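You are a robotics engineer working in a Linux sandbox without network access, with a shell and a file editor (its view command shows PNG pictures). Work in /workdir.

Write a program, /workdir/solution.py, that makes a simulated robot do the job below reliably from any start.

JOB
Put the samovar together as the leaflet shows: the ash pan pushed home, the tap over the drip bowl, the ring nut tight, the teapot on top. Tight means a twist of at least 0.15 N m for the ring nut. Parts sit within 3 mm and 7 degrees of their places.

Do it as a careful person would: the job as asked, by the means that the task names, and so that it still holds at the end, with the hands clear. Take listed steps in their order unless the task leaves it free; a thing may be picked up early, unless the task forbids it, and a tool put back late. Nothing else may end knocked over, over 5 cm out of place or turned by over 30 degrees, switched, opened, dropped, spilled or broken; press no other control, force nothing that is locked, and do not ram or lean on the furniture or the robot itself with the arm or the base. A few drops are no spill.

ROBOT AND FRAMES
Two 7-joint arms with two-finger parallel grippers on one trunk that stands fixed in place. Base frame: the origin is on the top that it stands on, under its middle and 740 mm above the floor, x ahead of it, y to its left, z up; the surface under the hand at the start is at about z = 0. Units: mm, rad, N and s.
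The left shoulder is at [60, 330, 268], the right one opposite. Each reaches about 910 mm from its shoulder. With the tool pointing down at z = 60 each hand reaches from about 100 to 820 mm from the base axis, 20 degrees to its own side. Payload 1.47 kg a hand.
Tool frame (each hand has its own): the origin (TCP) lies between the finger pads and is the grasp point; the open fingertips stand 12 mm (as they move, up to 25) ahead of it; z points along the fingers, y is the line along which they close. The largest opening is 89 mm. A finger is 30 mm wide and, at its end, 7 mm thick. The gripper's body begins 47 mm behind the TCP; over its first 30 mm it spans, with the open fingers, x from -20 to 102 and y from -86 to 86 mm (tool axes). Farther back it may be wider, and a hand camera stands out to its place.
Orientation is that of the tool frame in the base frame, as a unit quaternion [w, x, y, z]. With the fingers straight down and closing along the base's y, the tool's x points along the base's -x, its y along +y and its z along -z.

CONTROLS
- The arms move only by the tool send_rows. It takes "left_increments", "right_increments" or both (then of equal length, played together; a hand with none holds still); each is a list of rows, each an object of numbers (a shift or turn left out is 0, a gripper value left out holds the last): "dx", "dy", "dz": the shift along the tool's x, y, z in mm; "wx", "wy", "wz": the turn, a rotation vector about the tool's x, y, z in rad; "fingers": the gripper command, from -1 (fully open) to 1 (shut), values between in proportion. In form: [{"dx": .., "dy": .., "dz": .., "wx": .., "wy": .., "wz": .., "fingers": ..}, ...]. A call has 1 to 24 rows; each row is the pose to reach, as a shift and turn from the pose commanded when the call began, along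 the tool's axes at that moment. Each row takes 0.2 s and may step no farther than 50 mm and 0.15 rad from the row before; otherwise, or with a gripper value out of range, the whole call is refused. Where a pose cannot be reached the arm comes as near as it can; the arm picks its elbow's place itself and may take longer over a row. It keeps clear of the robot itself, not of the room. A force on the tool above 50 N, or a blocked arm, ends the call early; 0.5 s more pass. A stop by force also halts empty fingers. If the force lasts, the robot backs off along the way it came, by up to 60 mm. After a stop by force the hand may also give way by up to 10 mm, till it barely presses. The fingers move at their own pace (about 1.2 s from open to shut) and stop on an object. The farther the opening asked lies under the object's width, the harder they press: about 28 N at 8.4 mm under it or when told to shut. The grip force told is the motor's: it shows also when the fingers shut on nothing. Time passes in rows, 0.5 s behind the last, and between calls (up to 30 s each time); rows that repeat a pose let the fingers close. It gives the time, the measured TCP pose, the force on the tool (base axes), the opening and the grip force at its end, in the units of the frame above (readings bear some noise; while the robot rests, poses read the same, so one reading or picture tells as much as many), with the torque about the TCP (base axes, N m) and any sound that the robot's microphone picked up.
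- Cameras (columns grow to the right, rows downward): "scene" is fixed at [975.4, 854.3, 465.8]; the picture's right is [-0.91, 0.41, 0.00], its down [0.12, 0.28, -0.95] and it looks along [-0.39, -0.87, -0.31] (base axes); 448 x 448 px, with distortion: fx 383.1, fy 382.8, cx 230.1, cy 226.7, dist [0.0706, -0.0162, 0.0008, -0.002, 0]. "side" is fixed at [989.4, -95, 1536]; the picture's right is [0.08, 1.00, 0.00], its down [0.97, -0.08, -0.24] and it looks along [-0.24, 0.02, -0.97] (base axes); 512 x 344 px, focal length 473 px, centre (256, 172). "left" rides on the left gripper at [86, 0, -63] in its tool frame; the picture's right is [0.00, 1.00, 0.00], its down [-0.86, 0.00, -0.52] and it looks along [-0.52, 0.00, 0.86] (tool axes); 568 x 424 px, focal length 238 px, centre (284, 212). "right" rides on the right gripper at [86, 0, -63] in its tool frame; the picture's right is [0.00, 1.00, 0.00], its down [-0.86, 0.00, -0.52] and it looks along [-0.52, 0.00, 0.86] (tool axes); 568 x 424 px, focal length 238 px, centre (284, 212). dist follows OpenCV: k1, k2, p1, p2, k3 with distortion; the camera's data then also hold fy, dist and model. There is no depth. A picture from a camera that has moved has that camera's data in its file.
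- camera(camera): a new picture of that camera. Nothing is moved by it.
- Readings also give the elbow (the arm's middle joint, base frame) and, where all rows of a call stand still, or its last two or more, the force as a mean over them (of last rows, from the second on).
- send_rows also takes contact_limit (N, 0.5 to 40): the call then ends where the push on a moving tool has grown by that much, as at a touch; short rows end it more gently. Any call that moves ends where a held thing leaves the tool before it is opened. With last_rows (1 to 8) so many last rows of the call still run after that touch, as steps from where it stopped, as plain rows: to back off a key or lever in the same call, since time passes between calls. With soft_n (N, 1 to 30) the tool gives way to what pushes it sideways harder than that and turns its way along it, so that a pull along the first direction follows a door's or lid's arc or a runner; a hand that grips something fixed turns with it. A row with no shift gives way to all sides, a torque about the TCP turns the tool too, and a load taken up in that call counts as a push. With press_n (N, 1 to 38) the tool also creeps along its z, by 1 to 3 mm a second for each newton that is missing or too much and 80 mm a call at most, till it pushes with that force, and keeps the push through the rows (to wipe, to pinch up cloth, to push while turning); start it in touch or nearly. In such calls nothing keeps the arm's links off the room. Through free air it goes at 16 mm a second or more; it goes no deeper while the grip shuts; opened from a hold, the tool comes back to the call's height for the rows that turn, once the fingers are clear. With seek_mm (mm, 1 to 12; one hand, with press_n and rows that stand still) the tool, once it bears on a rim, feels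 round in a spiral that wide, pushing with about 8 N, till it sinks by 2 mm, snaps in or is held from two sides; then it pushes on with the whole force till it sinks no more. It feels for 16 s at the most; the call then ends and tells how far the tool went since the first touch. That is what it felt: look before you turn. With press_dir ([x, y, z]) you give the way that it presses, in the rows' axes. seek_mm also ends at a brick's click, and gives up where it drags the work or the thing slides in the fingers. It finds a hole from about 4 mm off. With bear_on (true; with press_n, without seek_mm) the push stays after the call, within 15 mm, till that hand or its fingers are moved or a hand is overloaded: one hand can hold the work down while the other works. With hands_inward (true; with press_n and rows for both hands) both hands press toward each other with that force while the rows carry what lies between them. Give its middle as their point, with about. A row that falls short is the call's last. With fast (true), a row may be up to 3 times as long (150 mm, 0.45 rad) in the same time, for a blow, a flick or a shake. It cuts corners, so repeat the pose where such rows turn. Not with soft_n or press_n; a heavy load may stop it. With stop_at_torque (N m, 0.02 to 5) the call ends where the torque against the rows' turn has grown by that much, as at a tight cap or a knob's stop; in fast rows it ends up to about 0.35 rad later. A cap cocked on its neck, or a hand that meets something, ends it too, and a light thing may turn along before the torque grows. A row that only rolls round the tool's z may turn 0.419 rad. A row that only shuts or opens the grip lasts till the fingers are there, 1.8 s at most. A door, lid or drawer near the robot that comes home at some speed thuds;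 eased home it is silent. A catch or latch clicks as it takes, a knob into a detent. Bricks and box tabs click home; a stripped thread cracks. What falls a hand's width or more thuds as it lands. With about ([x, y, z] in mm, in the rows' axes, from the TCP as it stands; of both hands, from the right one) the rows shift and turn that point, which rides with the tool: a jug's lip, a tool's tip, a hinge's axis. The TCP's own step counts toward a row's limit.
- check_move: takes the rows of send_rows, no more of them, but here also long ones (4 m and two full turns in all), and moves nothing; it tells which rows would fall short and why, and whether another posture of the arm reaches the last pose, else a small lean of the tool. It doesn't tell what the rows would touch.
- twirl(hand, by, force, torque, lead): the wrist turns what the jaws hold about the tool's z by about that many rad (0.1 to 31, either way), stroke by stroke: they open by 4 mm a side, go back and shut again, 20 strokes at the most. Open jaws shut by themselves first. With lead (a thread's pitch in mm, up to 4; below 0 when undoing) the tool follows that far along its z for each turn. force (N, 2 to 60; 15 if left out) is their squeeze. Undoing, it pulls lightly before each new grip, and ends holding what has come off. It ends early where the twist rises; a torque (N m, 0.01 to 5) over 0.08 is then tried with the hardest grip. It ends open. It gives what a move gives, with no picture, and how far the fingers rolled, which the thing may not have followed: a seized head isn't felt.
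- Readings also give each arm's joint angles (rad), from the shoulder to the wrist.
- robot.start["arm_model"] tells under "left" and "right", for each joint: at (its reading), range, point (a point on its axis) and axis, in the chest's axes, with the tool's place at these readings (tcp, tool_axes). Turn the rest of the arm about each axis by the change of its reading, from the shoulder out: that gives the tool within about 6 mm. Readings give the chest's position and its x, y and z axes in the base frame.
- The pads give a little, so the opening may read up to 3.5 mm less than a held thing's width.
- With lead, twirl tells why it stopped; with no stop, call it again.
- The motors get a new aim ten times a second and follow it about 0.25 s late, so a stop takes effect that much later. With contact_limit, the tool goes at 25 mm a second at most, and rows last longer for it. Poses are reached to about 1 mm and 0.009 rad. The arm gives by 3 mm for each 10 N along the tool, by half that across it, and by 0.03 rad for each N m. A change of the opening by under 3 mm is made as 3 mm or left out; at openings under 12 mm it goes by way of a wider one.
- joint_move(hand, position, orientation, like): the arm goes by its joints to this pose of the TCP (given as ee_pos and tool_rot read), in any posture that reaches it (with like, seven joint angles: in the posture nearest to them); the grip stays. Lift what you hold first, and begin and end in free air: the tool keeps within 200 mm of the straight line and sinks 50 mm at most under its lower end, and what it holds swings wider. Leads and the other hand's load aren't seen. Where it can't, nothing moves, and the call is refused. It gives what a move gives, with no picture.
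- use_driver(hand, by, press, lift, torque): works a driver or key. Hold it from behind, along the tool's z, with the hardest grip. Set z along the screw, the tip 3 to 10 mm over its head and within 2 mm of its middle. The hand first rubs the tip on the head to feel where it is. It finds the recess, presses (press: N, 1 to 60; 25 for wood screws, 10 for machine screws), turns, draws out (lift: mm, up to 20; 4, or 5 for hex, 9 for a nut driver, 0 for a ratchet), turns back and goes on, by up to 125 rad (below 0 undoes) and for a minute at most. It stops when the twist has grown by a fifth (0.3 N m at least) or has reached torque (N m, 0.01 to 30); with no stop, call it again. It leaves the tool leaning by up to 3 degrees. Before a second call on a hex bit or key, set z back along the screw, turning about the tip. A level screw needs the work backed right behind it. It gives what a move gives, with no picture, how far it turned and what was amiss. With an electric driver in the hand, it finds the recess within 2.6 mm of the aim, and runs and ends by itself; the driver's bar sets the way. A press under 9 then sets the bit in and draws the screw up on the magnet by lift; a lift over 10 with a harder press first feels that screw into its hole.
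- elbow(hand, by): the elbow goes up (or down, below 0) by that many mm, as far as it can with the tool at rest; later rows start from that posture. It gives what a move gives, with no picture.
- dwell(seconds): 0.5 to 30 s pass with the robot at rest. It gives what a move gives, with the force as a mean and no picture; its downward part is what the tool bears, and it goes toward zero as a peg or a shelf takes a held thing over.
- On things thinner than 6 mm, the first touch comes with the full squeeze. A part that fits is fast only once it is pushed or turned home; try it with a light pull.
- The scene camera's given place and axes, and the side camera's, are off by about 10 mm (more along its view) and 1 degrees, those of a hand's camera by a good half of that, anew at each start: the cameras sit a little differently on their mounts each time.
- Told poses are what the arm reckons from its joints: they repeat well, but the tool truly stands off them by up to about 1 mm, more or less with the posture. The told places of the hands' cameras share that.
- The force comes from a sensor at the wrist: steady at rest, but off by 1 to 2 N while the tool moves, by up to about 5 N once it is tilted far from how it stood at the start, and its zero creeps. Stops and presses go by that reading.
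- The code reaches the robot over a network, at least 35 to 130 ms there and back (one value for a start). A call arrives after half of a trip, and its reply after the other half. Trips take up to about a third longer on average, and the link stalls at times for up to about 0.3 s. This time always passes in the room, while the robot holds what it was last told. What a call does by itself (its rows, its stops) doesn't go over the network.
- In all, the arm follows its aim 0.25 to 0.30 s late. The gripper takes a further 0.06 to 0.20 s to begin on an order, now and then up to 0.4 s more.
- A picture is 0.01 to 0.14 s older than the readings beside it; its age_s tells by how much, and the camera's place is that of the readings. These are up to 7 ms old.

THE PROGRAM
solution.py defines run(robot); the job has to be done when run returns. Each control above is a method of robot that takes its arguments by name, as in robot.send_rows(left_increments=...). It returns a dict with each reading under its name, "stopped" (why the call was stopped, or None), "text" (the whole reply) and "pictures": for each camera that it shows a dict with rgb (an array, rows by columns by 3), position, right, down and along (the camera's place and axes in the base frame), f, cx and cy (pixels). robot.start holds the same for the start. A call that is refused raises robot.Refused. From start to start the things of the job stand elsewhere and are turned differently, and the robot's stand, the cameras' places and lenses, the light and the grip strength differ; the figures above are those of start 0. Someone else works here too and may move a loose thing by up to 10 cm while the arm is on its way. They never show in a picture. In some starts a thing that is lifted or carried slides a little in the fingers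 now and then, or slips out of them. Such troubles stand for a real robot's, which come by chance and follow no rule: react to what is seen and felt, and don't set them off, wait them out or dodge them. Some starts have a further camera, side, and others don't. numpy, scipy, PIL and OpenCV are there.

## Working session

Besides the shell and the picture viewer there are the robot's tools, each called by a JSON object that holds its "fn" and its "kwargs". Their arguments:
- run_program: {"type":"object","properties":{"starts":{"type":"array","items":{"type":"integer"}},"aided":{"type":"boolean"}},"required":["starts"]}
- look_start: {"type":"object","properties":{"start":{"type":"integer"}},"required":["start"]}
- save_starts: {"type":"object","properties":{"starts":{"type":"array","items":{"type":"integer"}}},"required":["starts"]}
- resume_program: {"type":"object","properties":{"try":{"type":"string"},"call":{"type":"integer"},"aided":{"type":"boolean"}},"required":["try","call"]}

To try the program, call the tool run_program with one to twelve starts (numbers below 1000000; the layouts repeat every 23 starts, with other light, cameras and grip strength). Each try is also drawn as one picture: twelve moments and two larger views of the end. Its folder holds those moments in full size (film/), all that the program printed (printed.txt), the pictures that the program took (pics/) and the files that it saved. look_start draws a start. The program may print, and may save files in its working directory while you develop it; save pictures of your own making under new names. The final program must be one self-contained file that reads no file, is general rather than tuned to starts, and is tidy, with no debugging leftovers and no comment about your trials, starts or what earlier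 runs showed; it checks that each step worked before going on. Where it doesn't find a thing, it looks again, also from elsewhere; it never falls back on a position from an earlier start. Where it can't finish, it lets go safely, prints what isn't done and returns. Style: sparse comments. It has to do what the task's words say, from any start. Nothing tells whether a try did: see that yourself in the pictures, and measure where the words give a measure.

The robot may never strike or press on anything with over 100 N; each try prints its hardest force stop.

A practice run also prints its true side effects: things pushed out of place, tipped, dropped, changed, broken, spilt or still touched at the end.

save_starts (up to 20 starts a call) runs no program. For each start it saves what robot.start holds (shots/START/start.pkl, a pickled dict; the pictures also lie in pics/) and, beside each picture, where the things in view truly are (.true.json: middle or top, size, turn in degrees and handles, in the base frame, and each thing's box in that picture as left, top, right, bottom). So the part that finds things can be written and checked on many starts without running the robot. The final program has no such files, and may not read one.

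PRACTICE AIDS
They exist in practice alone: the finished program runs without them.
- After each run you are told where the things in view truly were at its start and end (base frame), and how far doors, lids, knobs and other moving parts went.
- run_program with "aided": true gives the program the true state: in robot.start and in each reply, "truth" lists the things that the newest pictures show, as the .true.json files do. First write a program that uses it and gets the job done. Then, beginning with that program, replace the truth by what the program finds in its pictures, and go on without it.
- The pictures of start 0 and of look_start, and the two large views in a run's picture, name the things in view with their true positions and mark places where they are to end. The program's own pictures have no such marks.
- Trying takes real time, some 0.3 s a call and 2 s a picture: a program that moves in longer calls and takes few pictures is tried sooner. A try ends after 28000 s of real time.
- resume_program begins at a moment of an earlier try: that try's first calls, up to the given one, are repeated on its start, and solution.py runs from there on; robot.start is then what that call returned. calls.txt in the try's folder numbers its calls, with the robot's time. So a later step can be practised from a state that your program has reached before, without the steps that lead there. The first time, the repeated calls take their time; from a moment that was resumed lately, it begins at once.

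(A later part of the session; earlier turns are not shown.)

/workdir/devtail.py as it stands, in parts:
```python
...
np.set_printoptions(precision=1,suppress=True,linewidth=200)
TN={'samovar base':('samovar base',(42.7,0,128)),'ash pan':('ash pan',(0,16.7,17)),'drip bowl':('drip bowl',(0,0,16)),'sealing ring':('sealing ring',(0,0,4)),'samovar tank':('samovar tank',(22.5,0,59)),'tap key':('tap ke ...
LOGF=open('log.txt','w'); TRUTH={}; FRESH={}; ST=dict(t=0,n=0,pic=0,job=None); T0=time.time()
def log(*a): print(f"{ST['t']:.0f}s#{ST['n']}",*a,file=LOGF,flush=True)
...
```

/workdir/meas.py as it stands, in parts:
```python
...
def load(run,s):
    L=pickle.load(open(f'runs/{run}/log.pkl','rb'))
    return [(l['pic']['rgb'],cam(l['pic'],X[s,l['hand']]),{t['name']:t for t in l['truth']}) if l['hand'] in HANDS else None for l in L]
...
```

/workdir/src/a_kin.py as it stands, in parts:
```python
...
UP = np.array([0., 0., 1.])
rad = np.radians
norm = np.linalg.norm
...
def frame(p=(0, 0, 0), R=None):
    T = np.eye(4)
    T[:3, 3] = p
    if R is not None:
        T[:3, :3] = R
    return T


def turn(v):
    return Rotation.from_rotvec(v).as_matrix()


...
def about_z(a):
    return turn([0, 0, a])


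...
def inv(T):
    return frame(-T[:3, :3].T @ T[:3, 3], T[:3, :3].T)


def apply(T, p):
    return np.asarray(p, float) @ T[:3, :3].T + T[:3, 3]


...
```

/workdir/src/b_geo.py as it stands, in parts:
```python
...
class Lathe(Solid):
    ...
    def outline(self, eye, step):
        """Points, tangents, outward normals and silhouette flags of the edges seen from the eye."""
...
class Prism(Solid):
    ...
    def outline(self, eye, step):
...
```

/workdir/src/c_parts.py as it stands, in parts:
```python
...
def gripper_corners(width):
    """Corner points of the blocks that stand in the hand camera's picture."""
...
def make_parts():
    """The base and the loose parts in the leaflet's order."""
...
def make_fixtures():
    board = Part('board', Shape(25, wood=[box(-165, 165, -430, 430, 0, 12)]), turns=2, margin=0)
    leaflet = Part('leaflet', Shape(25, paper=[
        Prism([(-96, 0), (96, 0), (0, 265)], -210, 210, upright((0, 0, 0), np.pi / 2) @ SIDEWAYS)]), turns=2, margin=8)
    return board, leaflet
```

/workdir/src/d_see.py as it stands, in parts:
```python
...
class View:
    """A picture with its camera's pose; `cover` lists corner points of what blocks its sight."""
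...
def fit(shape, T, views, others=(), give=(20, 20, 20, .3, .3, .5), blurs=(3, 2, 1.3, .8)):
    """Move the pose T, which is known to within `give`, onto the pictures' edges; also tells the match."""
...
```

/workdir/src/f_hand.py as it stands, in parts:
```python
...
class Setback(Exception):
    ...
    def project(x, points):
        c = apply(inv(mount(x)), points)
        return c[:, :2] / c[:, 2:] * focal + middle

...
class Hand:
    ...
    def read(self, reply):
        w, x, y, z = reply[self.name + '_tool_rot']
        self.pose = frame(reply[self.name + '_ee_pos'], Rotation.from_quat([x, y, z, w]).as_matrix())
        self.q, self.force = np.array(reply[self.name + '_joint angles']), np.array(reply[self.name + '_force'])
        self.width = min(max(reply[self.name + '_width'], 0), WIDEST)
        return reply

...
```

```bash
cd /workdir; cut -c1-190 runs/006_start4/log.txt | head -135
```

```text
3s#1    l joint   at [310.2 460.2 517.6] F [-0.4 -0.2 -0.3] w 88.7 0.1  qerr 0.02 
3s#2 mount [-1.3 -0.2  7.2]
6s#3    r joint   at [ 310.1 -460.   518.3] F [ 0.   0.2 -0.1] w 88.7 0.1  qerr 0.02 
6s#4 mount [ 2.2 -0.6  2.3]
6s#4 mount ash pan (real 14 cpu 1)
6s#4 inspect ash pan left (real 14 cpu 1)
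9s#5    l joint   at [523.4 145.5 156.4] F [-0.6 -0.1  0.1] w 88.7 0.0  qerr 0.02 
11s#7    l joint   at [452.8 187.2 265.7] F [-1.1  0.2 -0.4] w 88.7 0.0  qerr 0.02 
13s#8    l joint   at [451.6 187.  114.9] F [-0.6 -0.4 -0.4] w 88.7 0.1  qerr 0.08 
13s#9    fit ash pan [0, 1] m=0.64 [536.5 156.7  12.7] err [1.8 0.8 0.5] tilt 0.9/0 yaw 0.6
13s#9    fit ash pan [0, 1] m=0.64 [536.4 156.5  12.3] err [1.8 0.8 0.3] tilt 0.0/0 yaw 0.5
13s#9 take ash pan left (real 27 cpu 2)
15s#10    l joint   at [451.2 186.2 265.7] F [-1.3  0.3 -0.2] w 88.7 0.1  qerr 0.01 
17s#11    l joint   at [538.2  84.5 118.1] F [ 0.   0.1 -0.1] w 88.7 0.1  qerr 0.05 
19s#12    l send_ [0 0 0]  at [538.   84.6 117.8] F [-0.4  0.   0.1] w 35.4 0.1  
19s#13    fit ash pan [0, 1, 2] m=0.63 [536.4 156.5  12. ] err [ 1.7  0.7 -0.1] tilt 0.5/0 yaw 0.4
19s#13    fit ash pan [0, 1, 2] m=0.63 [536.3 156.4  11.8] err [ 1.7  0.7 -0.2] tilt 0.1/0 yaw 0.4
21s#14    l send_ [ 0.2  0.5 35.6] {'contact_limit': 8} at [537.4  87.3  82.4] F [-0.4  0.2 -0.1] w 35.4 0.1  
23s#15    l send_ [ 0.1 -0.5 34.7] {'contact_limit': 6} at [538.6  89.8  47.5] F [-0.3  0.5 -0.1] w 35.4 0.1  
25s#16    l send_ [0 0 0]  at [538.2  89.5  48.4] F [-0.3  0.5 -0.1] w 15.6 27.6  
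26s#17    l send_ [ -1.   -0.1 -15. ]  at [538.4  89.1  63.2] F [-0.3  0.5 -1.5] w 15.6 28.3  
28s#18    l send_ [ -3.1  -0.2 -44.9]  at [537.8  89.5 107.6] F [-0.1  0.4 -1.4] w 15.6 27.4  
28s#19    fit ash pan [3] m=0.58 [536.2 157.3  71. ] err [1.5 1.6 0. ] tilt 0.1/0 yaw -0.8
28s#19 put left (real 57 cpu 2)
33s#20    l joint   at [421.6 111.  228.2] F [-0.1  0.3 -1.7] w 15.6 28.1  qerr 0.02 
34s#21    l joint   at [498.5  63.9  77.8] F [ 0.   0.6 -1.1] w 15.6 28.0  qerr 0.02 
35s#22    l send_ [ 0.6  0.3 -0.9]  at [499.3  65.1  79. ] F [-0.2  0.5 -1.3] w 15.6 28.4  
35s#23    fit ash pan [4] m=0.67 [500.8  -1.6  42. ] err [1.4 0.9 0.2] tilt 0.9/0 yaw -0.3
35s#23    fit samovar base [4] m=0.61 [502.2 -73.6  12. ] err [2.9 1.6 0. ] tilt 0.0/0 yaw 0.4
36s#24    l send_ [ 1.4  1.7 15.2]  at [500.7  65.7  64.1] F [-0.1  0.1 -1.1] w 15.6 28.1  
36s#25    fit ash pan [5] m=0.65 [501.9  -1.9  27.8] err [ 1.5  0.8 -0.1] tilt 0.9/1 yaw -0.5
36s#25    fit samovar base [5] m=0.65 [502.5 -74.7  12.1] err [3.2 0.8 0.1] tilt 0.0/0 yaw 0.9
38s#26    l send_ [-0.2 -0.3  6.9] {'contact_limit': 5} at [500.3  65.6  57.4] F [-0.7  0.5 -0.9] w 15.6 28.0  
42s#27    l send_ [-71.7   0.5   5.4] {'contact_limit': 6} at [502.1  -4.5  57.3] F [-0.7  4.4  0.1] w 15.6 27.8  
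44s#28    l send_ [0 0 0]  at [502.1  -4.4  57.1] F [-0.3  0.2 -0.3] w 24.8 0.1  
45s#29    l send_ [  0.   0. -25.]  at [502.   -4.8  82.5] F [-0.2  0.2 -0.6] w 24.8 0.0  
47s#30    l send_ [  0.   0. -45.]  at [504.3  -1.1 127.3] F [-0.1  0.1  0.1] w 24.8 0.1  
49s#31    l joint   at [343.7 118.8 196.7] F [-0.5  0.3 -0.5] w 24.8 0.0  qerr 0.05 
52s#32    l joint   at [403.2   2.5  96.5] F [-0.7  0.7 -0.3] w 24.8 0.1  qerr 0.01 
54s#34    l joint   at [337.3  64.5 246.2] F [-0.9  0.1 -0.3] w 24.8 0.1  qerr 0.07 
57s#35    l joint   at [473.9  75.3 194.1] F [-1.  -0.1 -0.4] w 24.8 0.0  qerr 0.03 
58s#36    l joint   at [550.6  26.8 123.8] F [-1.4  0.4 -0.5] w 24.8 0.1  qerr 0.03 
58s#37    fit ash pan [6, 7] m=0.68 [500.6 -70.7  20.2] err [1.2 0.9 0.2] tilt 1.6/0 yaw -0.2
58s#37 mount drip bowl (real 130 cpu 3)
62s#38    l joint   at [309.7 460.3 518.5] F [-0.4  0.7  0. ] w 24.8 0.1  qerr 0.01 
62s#38 inspect drip bowl right (real 139 cpu 4)
64s#39    r joint   at [363.2 -35.9 194.4] F [-0.3  0.2  0. ] w 88.7 0.1  qerr 0.03 
65s#40    r joint   at [363.9 -35.5 125.5] F [0.  0.1 0.1] w 88.7 0.0  qerr 0.04 
68s#42    r joint   at [374.3 -14.3 128.2] F [-0.2  0.2  0. ] w 88.7 0.1  qerr 0.11 
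68s#43    fit drip bowl [8, 9] m=0.63 [375.7 -15.5  12. ] err [-0.5 -0.5  0. ] tilt 0.6/0
68s#43    fit drip bowl [8, 9] m=0.63 [375.5 -15.5  12. ] err [-0.5 -0.5  0. ] tilt 0.0/0
68s#43 take drip bowl right (real 157 cpu 5)
70s#44    r joint   at [373.9 -14.2 197.7] F [-0.1  0.3  0.1] w 88.7 0.0  qerr 0.12 
73s#45    r joint   at [395.5 -11.2 120.3] F [ 0.  -0.6  0.2] w 88.7 0.0  qerr 0.01 
74s#46    r send_ [0 0 0]  at [395.4 -11.  120.5] F [-0.1 -0.4  0.3] w 78.9 0.0  
74s#47    fit drip bowl [8, 9, 10] m=0.62 [375.5 -15.5  12. ] err [-0.5 -0.5 -0. ] tilt 0.0/0
74s#47    fit drip bowl [8, 9, 10] m=0.63 [375.5 -15.5  12. ] err [-0.5 -0.5  0. ] tilt 0.0/0
77s#48    r send_ [ 0.1  0.1 35.1] {'contact_limit': 8} at [386.7 -13.2  86.5] F [ 0.  -0.1  0.4] w 78.9 0.0  
79s#49    r send_ [-0.3  0.8 34.9] {'contact_limit': 6} at [376.8 -15.3  53. ] F [ 0.  -0.4  0.5] w 78.9 0.1  
80s#50    r send_ [0 0 0]  at [377.  -15.3  53.2] F [ 0.  -0.4  0.9] w 56.4 23.0  
82s#51    r send_ [ -3.8  -0.  -14.5]  at [377.5 -15.1  68.4] F [ 0.  -0.4 -0.1] w 56.4 23.8  
84s#52    r send_ [-11.5  -0.  -43.5]  at [377.5 -15.8 113.1] F [ 0.  -0.5 -0.1] w 56.4 23.5  
84s#53    fit drip bowl [11] m=0.57 [373.6 -16.6  70.9] err [-2.6 -0.8 -1.1] tilt 2.7/0
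84s#53 put right (real 202 cpu 5)
86s#54    r joint   at [378.  -15.4 264.2] F [ 0.  -0.3 -0.3] w 56.4 24.0  qerr 0.03 
88s#55    r joint   at [ 426.8 -157.9  446.5] F [ 0.  -0.2 -0.2] w 56.4 23.9  qerr 0.11 
89s#56    r joint   at [607.8 -72.7 236.7] F [-0.2 -0.3 -0.1] w 56.4 23.0  qerr 0.01 
90s#57    r joint   at [607.5 -72.   87.6] F [-0.1 -0.1  0.2] w 56.4 23.7  qerr 0.01 
91s#58    r send_ [0.2 0.5 0.8]  at [607.3 -73.   85.6] F [-0.1 -0.4  0. ] w 56.4 23.5  
91s#59    fit drip bowl [12] m=0.53 [605.7 -74.6  43.3] err [-2.4 -0.6 -0.7] tilt 0.4/3
91s#59    fit samovar base [12] m=0.47 [502.8 -76.1  12.5] err [ 2.7 -0.4  0.4] tilt 0.1/0 yaw 0.9
93s#60    r send_ [ 3.4 -0.3 12.1]  at [608.2 -73.   73.7] F [ 0.  -0.2 -0.1] w 56.4 23.0  
93s#61    fit drip bowl [13] m=0.51 [606.8 -74.2  31.6] err [-1.2 -0.2 -0.4] tilt 0.1/2
93s#61    fit samovar base [13] m=0.50 [501.  -76.6  12.5] err [ 0.8 -1.   0.4] tilt 0.1/0 yaw 0.8
94s#62    r send_ [-1.   0.8  7.1] {'contact_limit': 5} at [605.4 -74.   66.7] F [ 0.  -0.3 -0.1] w 56.4 23.2  
96s#63    r send_ [1.7 0.3 7.8] {'contact_limit': 6} at [606.3 -74.3  61.2] F [-0.3 -0.5  1.1] w 56.4 22.9  stopped in row 2 (right hand): the force on the tool changed by as much as was ask
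97s#64    r send_ [0 0 0]  at [606.3 -74.3  61.2] F [ 0.  -0.3  0.5] w 67.3 0.1  
98s#65    r send_ [ -0.1  -0.  -25. ]  at [611.6 -73.7  85.8] F [ 0.  -0.2  0.4] w 67.3 0.1  
100s#66    r send_ [ -0.2  -0.1 -45. ]  at [621.2 -72.5 129.3] F [-0.1 -0.3  0.3] w 67.3 0.0  
101s#67    r joint   at [607.  -74.7 134.9] F [ 0.  -0.2  0.4] w 67.3 0.0  qerr 0.01 
104s#69    r joint   at [617.3 -95.8 132.7] F [-0.1  0.   0.1] w 67.3 0.0  qerr 0.05 
104s#70    fit drip bowl [14, 15] m=0.63 [605.  -75.3  20.3] err [-0.8 -0.3  0.3] tilt 0.9/0
104s#70 mount sealing ring (real 264 cpu 7)
104s#70 inspect sealing ring right (real 264 cpu 7)
106s#71    r joint   at [ 681.  -333.8  110.8] F [-0.1 -1.  -0.2] w 67.3 0.1  qerr 0.01 
109s#73    r joint   at [ 681.7 -306.9  113.9] F [ 0.  -0.4  0.3] w 67.3 0.0  qerr 0.01 
109s#74    fit sealing ring [16, 17] m=0.65 [ 680.6 -306.9   11.2] err [-0.5  0.1 -0.8] tilt 0.5/0
109s#74    fit sealing ring [16, 17] m=0.66 [ 680.6 -306.9   11.4] err [-0.4  0.1 -0.6] tilt 0.0/0
109s#74 take sealing ring right (real 276 cpu 8)
111s#75    r joint   at [ 680.4 -307.4  102.6] F [-0.1 -0.1  0.4] w 67.3 0.0  qerr 0.02 
112s#76    r send_ [0 0 0]  at [ 680.5 -307.4  102.6] F [-0.1  0.1  0.2] w 81.9 0.1  
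112s#77    fit sealing ring [16, 17, 18] m=0.67 [ 680.6 -306.9   11.3] err [-0.5  0.1 -0.7] tilt 0.6/0
112s#77    fit sealing ring [16, 17, 18] m=0.66 [ 680.5 -306.9   11.3] err [-0.5  0.1 -0.7] tilt 0.0/0
115s#78    r send_ [ 0.2 -0.6 34.6] {'contact_limit': 8} at [ 680.7 -306.3   68.3] F [-0.2  0.1  0.2] w 81.9 0.2  
117s#79    r send_ [-0.2  0.6 35.2] {'contact_limit': 6} at [ 680.  -306.6   33.2] F [-0.1  0.1  0.2] w 81.9 0.0  
119s#80    r send_ [0 0 0]  at [ 680.2 -306.5   33.4] F [ 0.  -0.1  0.4] w 59.8 16.0  
120s#81    r send_ [  0.   0. -15.]  at [ 681.  -306.8   48.3] F [-0.2  0.  -0.1] w 59.8 15.6  
122s#82    r send_ [  0.   0. -45.]  at [ 680.7 -306.9   93.6] F [-0.1  0.1  0. ] w 59.8 15.7  
122s#83    fit sealing ring [19] m=0.60 [ 680.  -307.4   71.8] err [-1.  -0.4 -0.2] tilt 0.5/0
122s#83 put right (real 319 cpu 8)
125s#84    r joint   at [501.3 -76.3 382.1] F [-0.1  0.   0. ] w 59.8 15.2  qerr 0.04 
126s#85    r joint   at [501.9 -76.3 312.1] F [0.1 0.  0.1] w 59.8 15.1  qerr 0.04 
128s#86    r send_ [-0.5 -0.2 -0.2]  at [500.8 -76.6 312.2] F [-0.1 -0.1  0.2] w 59.8 15.6  
128s#87    fit sealing ring [20] m=0.57 [500.4 -77.4 290.3] err [-0.6 -0.3 -0.7] tilt 0.2/0
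128s#87    fit samovar base [20] m=0.58 [499.6 -75.6  12.4] err [-0.7  0.   0.4] tilt 0.1/0 yaw 0.7
129s#88    r send_ [ 0.3 -2.  13.9]  at [500.1 -74.6 298.6] F [ 0.  -0.3 -0.1] w 59.8 15.2  
129s#89    fit sealing ring [21] m=0.58 [500.  -75.4 276.8] err [-0.  -0.4 -0.2] tilt 1.1/0
129s#89    fit samovar base [21] m=0.57 [499.7 -75.7  12.3] err [-0.7 -0.   0.3] tilt 0.1/0 yaw 0.6
130s#90    r send_ [ 0.  -0.1  6.5] {'contact_limit': 5} at [500.1 -74.7 292.4] F [-0.2  0.   0.1] w 59.8 14.8  
132s#91    r send_ [ 0.1  0.4 28.8] {'contact_limit': 6} at [499.5 -75.7 262.9] F [-0.1  0.   0. ] w 59.8 15.1  
134s#92    r send_ [0 0 0]  at [499.5 -75.6 263.9] F [-0.1  0.   0.3] w 70.0 0.0   heard: thud
135s#93    r send_ [ -0.   -0.1 -25. ]  at [499.9 -74.9 288.7] F [-0.1 -0.1  0. ] w 70.0 0.1  
136s#94    r send_ [ -0.1  -0.1 -45. ]  at [500.4 -73.8 333.3] F [-0.1  0.   0. ] w 70.0 0.1  
140s#95    r joint   at [458.2  -4.5 300.5] F [-0.4  0.5 -0.2] w 70.0 0.1  qerr 0.02 
141s#96    r joint   at [458.7  -4.6 150.2] F [-0.3  0.7 -0.3] w 70.0 0.1  qerr 0.01 
144s#98    r joint   at [389.1 -61.5 510.6] F [-0.3  0.6 -0.2] w 70.0 0.0  qerr 0.01 
148s#99    r joint   at [ 540.7 -146.9  400.9] F [ 0.5  0.  -0.1] w 70.0 0.1  qerr 0.03 
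150s#100    r joint   at [ 540.2 -146.5  149.2] F [ 0.5 -0.1 -0.5] w 70.0 0.2  qerr 0.04 
150s#101    fit sealing ring [22, 23] m=0.64 [499.8 -75.1  94.3] err [-0.1 -0.2  2.3] tilt 2.2/0
150s#101 mount samovar tank (real 405 cpu 9)
150s#101 inspect samovar tank right (real 405 cpu 10)
152s#102    r joint   at [ 481.8 -324.4  274.6] F [ 0.  -0.1  0.1] w 70.0 0.0  qerr 0.05 
154s#104    r joint   at [ 462.2 -454.9  195.6] F [ 0.1  0.3 -0.9] w 70.0 0.1  qerr 0.00 
154s#105    fit samovar tank [24, 25] m=0.48 [ 437.9 -291.6   13.1] err [-1.6 -1.   0.6] tilt 1.1/0 yaw 0.3
154s#105    fit samovar tank [24, 25] m=0.47 [ 439.3 -290.3   12. ] err [-1.1 -0.3 -0. ] tilt 0.0/0 yaw 0.1
154s#105 take samovar tank right (real 416 cpu 11)
156s#106    r joint   at [ 520.6 -306.2  177.8] F [ 0.5 -0.2 -0.2] w 70.0 0.1  qerr 0.02 
158s#107    r send_ [0 0 0]  at [ 520.1 -306.7  178.3] F [ 0.4 -0.1  0. ] w 24.1 0.1  
158s#108    fit samovar tank [24, 25, 26] m=0.32 [ 438.  -290.8   13. ] err [-34.5 -38.6   0.6] tilt 1.0/0 yaw 0.2
158s#108    fit samovar tank [24, 25, 26] m=0.31 [ 439.5 -290.2   12.3] err [-34.  -38.2   0.2] tilt 0.1/0 yaw 0.2
160s#109    r send_ [ 0.5  0.7 34.7] {'contact_limit': 8} at [ 508.6 -284.9  153.9] F [ 0.5 -0.2  0.1] w 24.1 0.1  
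162s#110    r send_ [-0.2 -0.8 35.1] {'contact_limit': 6} at [ 495.2 -263.8  129.4] F [ 0.4 -0.1  0. ] w 24.1 0.1  
164s#111    r send_ [0 0 0]  at [ 495.2 -263.9  129.4] F [ 0.5 -0.2  0. ] w 0.0 22.1  
166s#112    r send_ [ 10.6   0.  -10.6]  at [ 495.6 -263.9  143.9] F [ 0.6 -0.1 -0.1] w 0.0 21.9  
167s#113    r send_ [ 31.8   0.1 -31.8]  at [ 495.8 -264.   188.8] F [ 0.3 -0.1  0. ] w 0.0 22.1  
```

```bash
cd /workdir && cat > lg.sh <<'E'
#!/bin/bash
# lg.sh run from to : compact log
awk -v a="$2" -v b="$3" '{split($1,x,"#"); n=x[2]+0} n>=a && n<=b' runs/$1/log.txt | grep -v "^[^ ]*    [lr] joint .*qerr [0-9.]* *$" | sed -E "s/ +/ /g; s/\[ /[/g; s/ \]/]/g; s/'contact_limit'/c/; s/send_ //; s/stopped in row ([0-9]+) \([a-z ]+\): (.{25}).*(heard.*)?/STOP\1 \2 \3/; s/\(real.*//; s/samovar //" | cut -c1-${4:-170}
E
chmod +x lg.sh; ./lg.sh 006_start4 114 250 | grep -v "fit.*\[.*,.*tilt 0.[01]/0" | head -120
```

```text
167s#114 fit tank [27] m=0.11 [446.6 -294.3 68.] err [-32.8 -38.5 57.9] tilt 6.5/0 yaw 1.2
167s#114 SETBACK take the tank slipped
169s#115 r [0 0 0] at [495.8 -264. 188.6] F [0.4 -0.2 -0.1] w 15.0 0.1 
170s#116 r [0. 0.1 -25.] at [504.4 -279.9 206.5] F [0.4 0. 0.] w 15.0 0.1 
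172s#117 r [0.1 0.2 -45.] at [520.6 -306.7 238.4] F [0.5 0. 0.] w 15.0 0.0 
172s#117 mount tap key 
172s#117 SETBACK mount no grip for the tap key
172s#117 mount tank lid 
172s#117 inspect tank lid right 
181s#122 fit tank lid [28, 29] m=0.66 [415.4 308.9 12.5] err [-0.6 -0.1 0.5] tilt 0.3/0 yaw 0.3
181s#122 take tank lid right 
186s#124 r [0 0 0] at [448.6 264.1 127.] F [0.1 0.5 -0.1] w 27.9 0.0 
186s#125 fit tank lid [28, 29, 30] m=0.67 [415.4 308.9 12.6] err [-0.6 -0. 0.6] tilt 0.3/0 yaw 0.4
189s#126 r [0.6 -0.3 34.4] {c: 8} at [453. 271.8 93.9] F [0.1 0.3 0.] w 27.9 0.1 
191s#127 r [-0.1 0.1 35.3] {c: 6} at [458.4 279.4 60.3] F [0.1 0.4 -0.3] w 27.9 0.0 
193s#128 r [0 0 0] at [458.3 279.4 60.4] F [-0.1 0. -0.1] w 15.0 27.8 
194s#129 r [3.8 0. -14.5] at [458. 279.8 75.3] F [-0.1 0.5 -1.8] w 15.0 28.0 
196s#130 r [11.4 0. -43.5] at [458.1 279.8 120.5] F [0. 0.6 -1.7] w 15.0 27.3 
196s#131 fit tank lid [31] m=0.58 [415.7 309. 73.7] err [-0.2 0.1 1.7] tilt 0.4/0 yaw 0.2
196s#131 put right 
201s#134 r [1.3 -0.5 -0.3] at [438.6 -342. 302.7] F [-0.1 0.6 -1.9] w 15.0 28.4 
201s#135 fit tank lid [32] m=0.53 [440.6 -290.2 254.8] err [-0.4 -0.2 0.8] tilt 0.2/0 yaw 0.4
201s#135 fit tank [32] m=0.10 [436.3 -291. 71.3] err [-37.2 -39.1 59.3] tilt 0.2/0 yaw 0.3
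202s#136 r [-4.5 0.7 12.1] at [438.2 -343.6 290.5] F [-0.2 0.4 -1.7] w 15.0 27.4 
202s#137 fit tank lid [33] m=0.51 [440. -291.8 243.] err [0. 0.2 1.] tilt 0.2/0 yaw 0.5
202s#137 fit tank [33] m=0.12 [435.3 -287.8 71.3] err [-38.2 -35.8 59.3] tilt 0.2/0 yaw 0.4
204s#138 r [-2.6 -0.8 6.7] {c: 5} at [437.1 -342.4 283.1] F [-0.1 0.7 -1.8] w 15.0 28.1 
206s#139 r [-14.5 0.8 52.9] {c: 6} at [436.6 -343.8 227.8] F [-0.3 0.5 -1.7] w 15.0 27.3 
208s#140 r [0 0 0] at [436.7 -342.7 228.2] F [-0.3 0.5 0.] w 24.1 0.2 
209s#141 r [0. -0.1 -25.] at [430.4 -342.9 252.2] F [-0.1 0.6 -0.3] w 24.5 0.0 
211s#142 r [0. -0.1 -45.] at [418.5 -343.2 295.9] F [0. 0.5 0.] w 24.5 0.0 
216s#146 fit tank lid [34, 35] m=0.09 [437.6 -291.4 182.2] err [54.2 108.7 175.2] tilt 5.0/171 yaw -44.5
216s#146 mount ring nut 
216s#146 inspect ring nut right 
221s#149 r joint at [648.1 -500.6 78.2] F [0.2 0.6 -0.2] w 24.1 0.0 qerr 0.08 stopped (right hand): the arm was blocked (upper arm on something outside); the commanded po
221s#149 SETBACK inspect the arm was stopped on its way
221s#149 mount crown 
221s#149 inspect crown right 
224s#153 fit crown [37, 38] m=0.68 [458.7 -502.8 11.9] err [-0.2 0.4 -0.1] tilt 0.5/0
224s#153 take crown right 
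230s#155 r [0 0 0] at [458.6 -502.4 122.8] F [0.1 0.1 0.1] w 88.7 0.0 
230s#156 fit crown [37, 38, 39] m=0.65 [458.6 -502.8 11.7] err [-0.3 0.2 -0.3] tilt 0.4/0
232s#157 r [0.6 -0.3 35.] {c: 8} at [459.3 -502.6 87.4] F [0.1 0.2 0.3] w 88.7 0.1 
235s#158 r [-0.3 0.1 34.8] {c: 6} at [458.5 -501.9 52.6] F [0. 0.3 0.2] w 88.7 0.1 
237s#159 r [0 0 0] at [458.7 -502.3 52.8] F [-0.2 0.2 0.5] w 72.8 18.9 
238s#160 r [0. 0. -15.] at [459.3 -503.1 68.] F [-0.1 0.4 -0.8] w 72.8 19.0 
240s#161 r [0.1 0.1 -45.] at [458.9 -502.6 113.5] F [-0.1 0.2 -1.] w 72.8 18.8 
240s#162 fit crown [40] m=0.54 [458.7 -503.3 71.9] err [-0.2 -0.3 -0.1] tilt 0.2/0
240s#162 put right 
246s#165 r [-0.4 -0.3 0.1] at [498.6 -76. 331.4] F [0. 0.2 -1.] w 72.8 19.0 
246s#166 fit crown [41] m=0.44 [498.7 -76.1 289.6] err [0.2 0. -0.4] tilt 1.5/0
246s#166 fit base [41] m=0.58 [500. -75.7 12.3] err [-0.5 0.1 0.3] tilt 0.1/0 yaw 0.8
247s#167 r [0.1 -0.6 13.4] at [498.2 -75. 318.] F [-0.2 0.2 -0.8] w 72.8 19.0 
247s#168 fit crown [42] m=0.44 [498.8 -75.4 276.] err [0.1 -0.4 -1.] tilt 0.7/2
247s#168 fit base [42] m=0.56 [500.3 -76. 12.2] err [-0.3 -0.1 0.3] tilt 0.2/0 yaw 0.8
248s#169 r [0.2 0.2 5.8] {c: 5} at [498.9 -74.7 312.1] F [-0.2 0.3 -0.9] w 72.8 18.5 
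250s#170 r [-1.7 0.2 21.1] {c: 6} at [499. -75.8 291.6] F [-0.8 0.3 -0.8] w 72.8 19.3 
252s#171 r [0 0 0] at [499.1 -75.7 291.4] F [-0.2 0.1 0.1] w 85.3 0.0 heard: thud
253s#172 r [0. 0. -25.] at [497.7 -76.1 316.1] F [-0.2 0.4 0.] w 85.3 0.2 
255s#173 r [0.1 0.1 -45.] at [495.8 -76.2 361.3] F [-0.1 0.3 0.] w 85.7 0.0 
258s#177 fit crown [43, 44] m=0.10 [496.1 -78.6 258.6] err [-1.6 -1.8 158.4] tilt 8.5/0
258s#177 mount teapot 
258s#177 inspect teapot right 
266s#182 fit teapot [45, 46] m=0.60 [429.2 109.7 10.8] err [-0.5 -1.2 -1.2] tilt 0.5/0 yaw 0.0
266s#182 take teapot right 
272s#184 r [0 0 0] at [429.3 109.7 163.4] F [-0.3 0.1 0.] w 76.5 0.1 
272s#185 fit teapot [45, 46, 47] m=0.54 [429.4 109.8 11.] err [-0.4 -1.2 -1.] tilt 0.3/0 yaw 0.2
274s#186 r [0.6 -0.4 35.2] {c: 8} at [429.9 110. 127.5] F [-0.2 0.1 0.2] w 76.5 0.1 
276s#187 r [-0.3 0.1 34.4] {c: 6} at [429.8 110.6 93.6] F [-0.1 0.2 0.2] w 76.5 0.1 
279s#188 r [0 0 0] at [432.3 111.4 101.9] F [-0.4 0.3 0.2] w 43.9 0.1 STOP2 the held thing left the t 
281s#189 r [0 0 0] at [432.3 111.3 100.9] F [-0.3 0.1 -0.1] w 76.2 0.0 
282s#190 r [-2.9 -0.1 -62.2] at [429.3 110. 163.3] F [-0.2 0.3 0.] w 76.2 0.0 
282s#190 SETBACK take the grip missed the teapot
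282s#190 mount infuser 
287s#192 inspect infuser left 
293s#197 fit infuser [48, 49] m=0.70 [603.2 314. 12.1] err [1.2 1.9 0.1] tilt 0.4/0
293s#197 take infuser left 
299s#200 l [0 0 0] at [603. 313.7 141.1] F [-0.3 -0.1 -0.6] w 76.2 0.0 
299s#201 fit infuser [48, 49, 50] m=0.68 [603.2 314. 12.1] err [1.2 1.8 0.1] tilt 0.5/0
302s#202 l [0. 0.3 35.6] {c: 8} at [603.1 313.2 105.] F [-0.2 0.2 -0.7] w 76.2 0.1 
304s#203 l [0.2 -0.5 34.] {c: 6} at [603.1 313.9 71.2] F [-0.6 0.3 -0.5] w 76.2 0.0 
305s#204 l [0 0 0] at [603.1 313.9 71.4] F [-0.6 0.6 -0.1] w 52.7 22.7 
307s#205 l [0. -0. -15.] at [603. 313.9 86.3] F [-0.4 0. -0.9] w 52.7 22.5 
308s#206 l [0. -0.1 -45.] at [603.5 313.8 131.4] F [-0.3 0.1 -0.8] w 52.7 22.8 
308s#207 fit infuser [51] m=0.59 [603.8 314.5 72.5] err [1.6 1.4 0.5] tilt 0.6/0
308s#207 put left 
313s#210 l [-0.4 0.6 -0.1] at [429.7 109.8 158.1] F [-0.5 0.2 -0.9] w 52.7 22.6 
313s#211 fit infuser [52] m=0.65 [429.9 109.6 99.5] err [1.8 -0.3 0.5] tilt 0.4/1
313s#211 fit teapot [52] m=0.48 [431.8 111.9 11.3] err [0.8 -0.1 -0.7] tilt 0.1/0 yaw 0.9
315s#212 l [1. -2.8 14.3] at [432. 111.5 144.1] F [-0.2 0.2 -1.] w 52.7 22.3 
315s#213 fit infuser [53] m=0.64 [432. 111.4 85.5] err [1.9 0.6 1.5] tilt 0.4/1
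315s#213 fit teapot [53] m=0.51 [431.8 112.2 11.4] err [0.8 0.2 -0.6] tilt 0.1/0 yaw 1.0
316s#214 l [-0.1 -0.3 6.1] {c: 5} at [431. 111.2 138.3] F [0.2 0.5 -1.2] w 52.7 22.4 
319s#215 l [1.6 -1.1 40.7] {c: 6} at [432.9 112. 101.1] F [0. 0.4 -0.5] w 52.4 22.3 STOP6 the force on the tool cha 
320s#216 l [0 0 0] at [432.9 112. 101.1] F [0.1 0.1 -0.8] w 63.6 0.0 
322s#217 l [-0.1 0. -25.] at [433. 112.3 126.4] F [-0.2 0.3 -0.6] w 63.6 0.1 
323s#218 l [-0.2 0. -45.] at [433.5 111.9 171.] F [-0.2 0.1 -0.8] w 63.6 0.0 
327s#222 fit infuser [54, 55] m=0.73 [432.1 113.1 42.1] err [1.1 0.9 0.1] tilt 0.5/0
327s#222 mount teapot lid 
327s#222 inspect teapot lid left 
332s#226 fit teapot lid [56, 57] m=0.75 [687.2 177.4 10.9] err [0.9 1.9 -1.6] tilt 1.8/0
332s#226 take teapot lid left 
337s#228 l [0 0 0] at [687.1 177.5 131.4] F [-0.5 0.1 -1.2] w 35.7 0.1 
337s#229 fit teapot lid [56, 57, 58] m=0.75 [687.3 177.4 11.1] err [0.9 1.9 -1.4] tilt 1.7/0
339s#230 l [-0.1 0.1 35.7] {c: 8} at [687.2 177.3 95.5] F [-0.3 0.2 -0.5] w 35.7 0.0 
341s#231 l [-0.1 -0.3 34.3] {c: 6} at [687.3 177.5 61.3] F [-0.2 0.2 -0.8] w 35.7 0.0 
343s#232 l [0 0 0] at [687.4 177.5 61.4] F [-0.3 -0.1 -0.6] w 13.6 24.5 
345s#233 l [0. 0. -15.] at [687.2 177.7 76.7] F [-0.2 0.2 -1.] w 13.6 24.8 
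346s#234 l [0. 0. -45.] at [687.1 177.8 121.] F [-1. 0.1 -1.] w 13.6 25.3 
346s#235 fit teapot lid [59] m=0.58 [687.3 177.8 71.2] err [-0.1 1.5 -0.4] tilt 4.2/0
346s#235 put left 
349s#237 l [0. -0.6 -0.2] at [435.9 111. 161.1] F [-0.3 0. -0.9] w 13.6 25.0 
349s#238 fit teapot lid [60] m=0.52 [432.8 113.3 111.4] err [0.6 0.7 -0.1] tilt 1.6/4
349s#238 fit infuser [60] m=0.72 [432. 112.7 42.] err [1. 0.5 0.] tilt 0.5/0
351s#239 l [0.6 -0.1 15.3] at [435.2 111.2 145.5] F [-0.3 0.1 -1.2] w 13.6 24.8 
351s#240 fit teapot lid [61] m=0.53 [432. 112. 95.1] err [1.1 1.8 -0.4] tilt 2.2/4
351s#240 fit infuser [61] m=0.77 [432.1 112.9 42.] err [1.1 0.7 0.] tilt 0.5/0
352s#241 l [1. 1.1 5.1] {c: 5} at [435.4 110.1 140.2] F [-1. 0. -0.9] w 13.6 25.4 
354s#242 l [1. 0.2 11.1] {c: 6} at [435.7 109.6 132.] F [-0.8 0.7 -0.1] w 13.6 24.5 STOP3 the force on the tool cha 
355s#243 l [0 0 0] at [435.7 109.6 131.9] F [-0.5 0.2 -0.4] w 24.5 0.0 
```

```bash
cd /workdir && ./lg.sh 006_start13 85 152 | grep -v "fit.*\[.*,.*tilt 0.[01]/0" | head -70
```

```text
126s#85 r [-0.2 -0.1 -45.] at [550. -175.2 332.] F [-0.3 0.1 0.8] w 70.0 0.0 
139s#92 fit sealing ring [22, 23] m=0.59 [550.3 -175. 94.6] err [-0.7 -1.2 2.6] tilt 2.8/0
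139s#92 mount tank 
139s#92 inspect tank right 
143s#96 fit tank [24, 25] m=0.53 [486.8 -391.4 11.1] err [-2.9 -0.5 -1.2] tilt 1.2/0 yaw 0.1
143s#96 take tank right 
147s#98 r [0 0 0] at [562.2 -426.4 178.3] F [-0.5 -0.3 0.3] w 24.9 0.1 
147s#99 fit tank [24, 25, 26] m=0.51 [489.4 -389.5 12.] err [-1.7 0.2 0.2] tilt 0.6/0 yaw 0.1
149s#100 r [-0.2 0.6 34.4] {c: 8} at [556.1 -403.6 153.1] F [-0.5 0. 0.2] w 24.9 0.0 
151s#101 r [0.7 -0.2 35.2] {c: 6} at [549.3 -378.4 128.9] F [-0.6 0. 0.4] w 24.9 0.0 
153s#102 r [0 0 0] at [549.7 -378.6 128.6] F [0.6 0.7 0.3] w 8.4 28.1 
154s#103 r [0 0 0] at [549.7 -379.1 128.8] F [-0.7 0.2 0.2] w 24.4 0.2 
156s#104 r [0.1 -0.4 -69.9] at [562.2 -426.4 178.] F [-0.7 -0.2 0.4] w 24.4 0.0 
156s#104 SETBACK take the grip missed the tank
156s#104 mount tap key 
156s#104 inspect tap key right 
164s#109 fit tap key [27, 28] m=0.57 [631. -393.3 9.8] err [-1.3 -0.1 -2.2] tilt 0.7/0 yaw 0.2
164s#109 take tap key right 
166s#111 r [0 0 0] at [640.1 -374.7 145.9] F [-0.4 0. 0.3] w 24.4 0.0 
166s#112 fit tap key [27, 28, 29] m=0.61 [630.9 -393.3 10.] err [-1.2 -0.1 -2.] tilt 0.4/0 yaw 0.4
169s#113 r [0.3 0.9 35.1] {c: 8} at [637.4 -382.8 112.1] F [-0.3 0.4 0.3] w 24.4 0.0 
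171s#114 r [-0.4 -1.2 35.6] {c: 6} at [631.6 -391.5 77.7] F [-0.4 0.2 0.3] w 24.4 0.0 
173s#115 r [0 0 0] at [631.6 -391.5 77.7] F [-0.8 0.1 0.4] w 5.9 27.7 
174s#116 r [-3.9 0. -14.5] at [631.7 -391.2 93.1] F [-0.4 0.4 0.] w 5.9 27.2 
176s#117 r [-11.8 0. -43.4] at [631.3 -391.2 137.9] F [-0.4 0.4 0.2] w 5.9 26.6 
176s#118 fit tap key [30] m=0.48 [630.1 -393.5 70.4] err [-1.3 -0.9 -1.6] tilt 1.6/1 yaw -1.7
176s#118 put right 
181s#121 r [-0.3 0.1 0.1] at [589.2 -388.6 149.6] F [-0.3 0.1 0.3] w 5.9 27.8 
181s#122 fit tap key [31] m=0.53 [587.5 -389.8 82.2] err [-1.2 -1.1 -1.8] tilt 0.8/1 yaw -1.3
181s#122 fit tank [31] m=0.46 [489.3 -390. 11.6] err [-1.3 0.7 -0.3] tilt 0.2/0 yaw 0.2
182s#123 r [7.6 0.4 12.4] at [588.4 -383.7 135.3] F [-0.3 0.2 0.4] w 5.9 26.9 
182s#124 fit tap key [32] m=0.47 [587.3 -385.8 67.8] err [-1.6 -1. -2.2] tilt 0.6/0 yaw -0.2
182s#124 fit tank [32] m=0.47 [489.5 -390.1 11.5] err [-1.1 0.9 -0.5] tilt 0.2/0 yaw 0.9
184s#125 r [2.7 1.1 5.] {c: 5} at [590.6 -383.1 129.9] F [-0.3 0.2 0.2] w 5.9 27.0 
185s#126 r [6. -1.2 19.5] {c: 6} at [591.8 -381.6 118.9] F [-1.1 -0.3 2.3] w 5.9 27.2 STOP4 the force on the tool cha 
187s#127 r [0 0 0] at [592.2 -381.5 117.9] F [-0.3 0. 0.3] w 16.0 0.0 
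188s#128 r [-0. -0.3 -25.] at [591.4 -375.4 142.] F [-0.5 0.3 0.4] w 16.0 0.0 
190s#129 r [-0. -0.5 -45.] at [591. -362.8 185.8] F [-0.4 0.1 0.3] w 16.0 0.0 
194s#134 fit tap key [33, 34] m=0.30 [584.3 -387.4 32.8] err [-13.2 27.8 25.6] tilt 5.9/137 yaw -7.3
194s#134 mount tank lid 
194s#134 inspect tank lid right 
200s#139 fit tank lid [35, 36] m=0.71 [463.9 176.9 11.9] err [-1.1 -0.1 -0.1] tilt 0.3/0 yaw -0.0
200s#139 take tank lid right 
205s#141 r [0 0 0] at [476.3 122.3 127.2] F [-0.5 0. 0.6] w 28.0 0.0 
205s#142 fit tank lid [35, 36, 37] m=0.61 [464.2 176.9 11.2] err [-0.8 -0.2 -0.8] tilt 0.2/0 yaw -0.4
208s#143 r [0. -0. 36.] {c: 8} at [467. 124.4 92.3] F [-0.4 0.3 0.4] w 28.0 0.1 
210s#144 r [-0.3 0.8 35.1] {c: 6} at [457.2 124.3 58.1] F [-0.2 0.3 0.6] w 28.0 0.1 
212s#145 r [0 0 0] at [457.2 124.3 58.] F [-0.1 0.7 0.5] w 14.8 28.0 
213s#146 r [-3.9 -0. -14.5] at [457.3 124.3 73.4] F [-0.1 0.3 -1.6] w 14.8 28.0 
215s#147 r [-11.6 -0.1 -43.5] at [457. 124.4 118.7] F [-0.1 0.4 -1.3] w 14.8 28.1 
215s#148 fit tank lid [38] m=0.59 [464.9 176.1 72.4] err [-0.2 -1. -0.6] tilt 0.2/0 yaw -0.9
215s#148 put right 
215s#149 REFUSED joint_move it found no way there; nothing moved
215s#149 Traceback (most recent call last):
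219s#151 REL ash pan [0.7 3.3 8.] yaw 0.0 tilt 0
219s#151 REL drip bowl [104.7 1. 8.] yaw 51.0 tilt 0
219s#151 REL sealing ring [0.7 1. 80.] yaw -37.0 tilt 0
219s#151 REL tank [-62.8 -216.8 0.] yaw 2.0 tilt 0
219s#151 REL tap key [32. -241. 40.] yaw 6.0 tilt 137
219s#151 REL tank lid [-85.3 352. 61.] yaw -9.0 tilt 0
219s#151 REL ring nut [143.7 -359. 0.] yaw 62.0 tilt 0
219s#151 REL crown [-51.3 -429. 0.] yaw -109.0 tilt 0
219s#151 REL teapot [-128.3 83. 0.] yaw 12.0 tilt 0
219s#151 REL infuser [104.7 274. 0.] yaw 4.0 tilt 0
219s#151 REL teapot lid [141.7 390. 0.5] yaw 88.0 tilt 0
```

```bash
cd /workdir && cat > vw.py <<'E'
import glob,pickle,sys,json,os,time
for f in sorted(glob.glob('/workdir/src/[a-z]_*.py')): exec(compile(open(f).read(),f,'exec'))
np.set_printoptions(precision=1,suppress=True,linewidth=170)
TN={'samovar base':('samovar base',(42.7,0,128)),'ash pan':('ash pan',(0,16.7,17)),'drip bowl':('drip bowl',(0,0,16)),'sealing ring':('sealing ring',(0,0,4)),'samovar tank':('samovar tank',(23.5,0,59)),'tap key':('tap key',(0,0,26)),'tank lid':('tank lid',(0,0,15)),'ring nut':('ring nut',(0,0,9)),'crown':('samovar crown',(0,0,20)),'teapot':('small teapot',(0,0,33)),'infuser':('tea infuser',(0,0,23)),'teapot lid':('teapot lid',(0,0,21.5)),'leaflet':('samovar leaflet',(0,0,132.5))}
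def tpose(name,t,board=None):
    c=np.array(t['centre'],float); d=0
    if board is not None and t['tilt']>2:
        l=apply(inv(board),c); d=(0 if l[0]>0 else np.pi) if abs(l[0])-165>abs(l[1])-430 else np.sign(l[1])*np.pi/2
    R=turn(rad(t['tilt'])*np.array([-np.sin(d),np.cos(d),0]))@about_z(rad(t['yaw']-90))
    return frame(c-R@TN[name][1],R)
_b,_p=make_parts(); PARTS={p.name:p for p in [_b,*_p,*make_fixtures()]}
def P(n): return [p for k,p in PARTS.items() if k==n or k.endswith(' '+n) or (n=='cap' and k=='teapot lid')][0]
def lv(run,i):
    d=pickle.load(open(f'/workdir/runs/{run}/view{i}.pkl','rb')); pic=dict(d['picture'],rgb=cv2.imdecode(d['png'],1))
    v=View(pic,d['pose']@d['mount'],[apply(d['pose'],c) for c in gripper_corners(d['width'])]); v.d=d; v.raw=pic['rgb']; v.id=i; return v
def tp(v,n): p=P(n); return tpose(p.name,v.d['truth'][TN[p.name][0]])
def zoom(v,c,span,over=(),size=400,step=2.5,up=True):
    u=v.project(np.array(c,float)); k=size/(span*v.focal/apply(v.back,c)[2])
    d=v.project(np.array(c,float)+UP)-u; a=-np.pi/2-np.arctan2(d[1],d[0]) if up and norm(d)*norm(v.eye-c)/v.focal>.3 else 0
    A=k*np.array([[np.cos(a),-np.sin(a)],[np.sin(a),np.cos(a)]]); M=np.c_[A,size/2-A@u]
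    im=cv2.warpAffine((255*(v.raw/255)**.7).astype(np.uint8),M,(size,size),flags=cv2.INTER_CUBIC)
    for sh,T in over:
        p,t,w=sh.outline(apply(inv(T),v.eye),step)
        for q,b in zip(v.project(apply(T,p))@A.T+M[:,2],w): cv2.circle(im,(int(q[0]+.5),int(q[1]+.5)),1,(0,255,0) if b==1 else (0,255,255),-1)
    cv2.putText(im,str(getattr(v,'id','')),(3,14),0,.5,(255,0,255)); return im
def sheet(ims,cols=4,fn='/workdir/v/a.png'):
    cols=min(cols,len(ims)); ims=ims+[ims[0]*0]*(-len(ims)%cols); cv2.imwrite(fn,np.vstack([np.hstack(ims[i:i+cols]) for i in range(0,len(ims),cols)])[...,::-1])
E
cat > t.py <<'E'
exec(open('vw.py').read())
ims=[]
tank=P('tank'); tea=P('teapot')
for run,i in (('006_start13',31),('006_start13',32),('006_start13',34)):
    v=lv(run,i); T=fit(tank.shape,tp(v,'tank'),[v],give=(3,3,.3,.002,.002,.05))[0]; ims.append(zoom(v,apply(T,(99,0,40)),60,[(tank.shape,T)]))
for run,i in (('006_start4',45),('006_start4',46),('006_start4',54)):
    v=lv(run,i); T=fit(tea.shape,tp(v,'teapot'),[v],give=(3,3,.3,.002,.002,.05))[0]; ims.append(zoom(v,apply(T,(0,0,50)),130,[(tea.shape,T)],step=4))
sheet(ims,3)
E
python3 t.py; grep -n "joint_move" runs/006_start4/calls.txt | sed -n 1,2p; sed -n 147,151p runs/006_start4/calls.txt | cut -c1-400; sed -n 148,151p runs/006_start13/calls.txt | cut -c1-400
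```

```text
1:1 3.0 s joint_move
3:3 6.2 s joint_move
147 218.5 s joint_move
148 218.6 s camera
149 220.6 s joint_move
150 222.7 s joint_move
151 222.8 s camera
148 215.0 s camera
149 216.7 s joint_move
150 219.0 s joint_move
```

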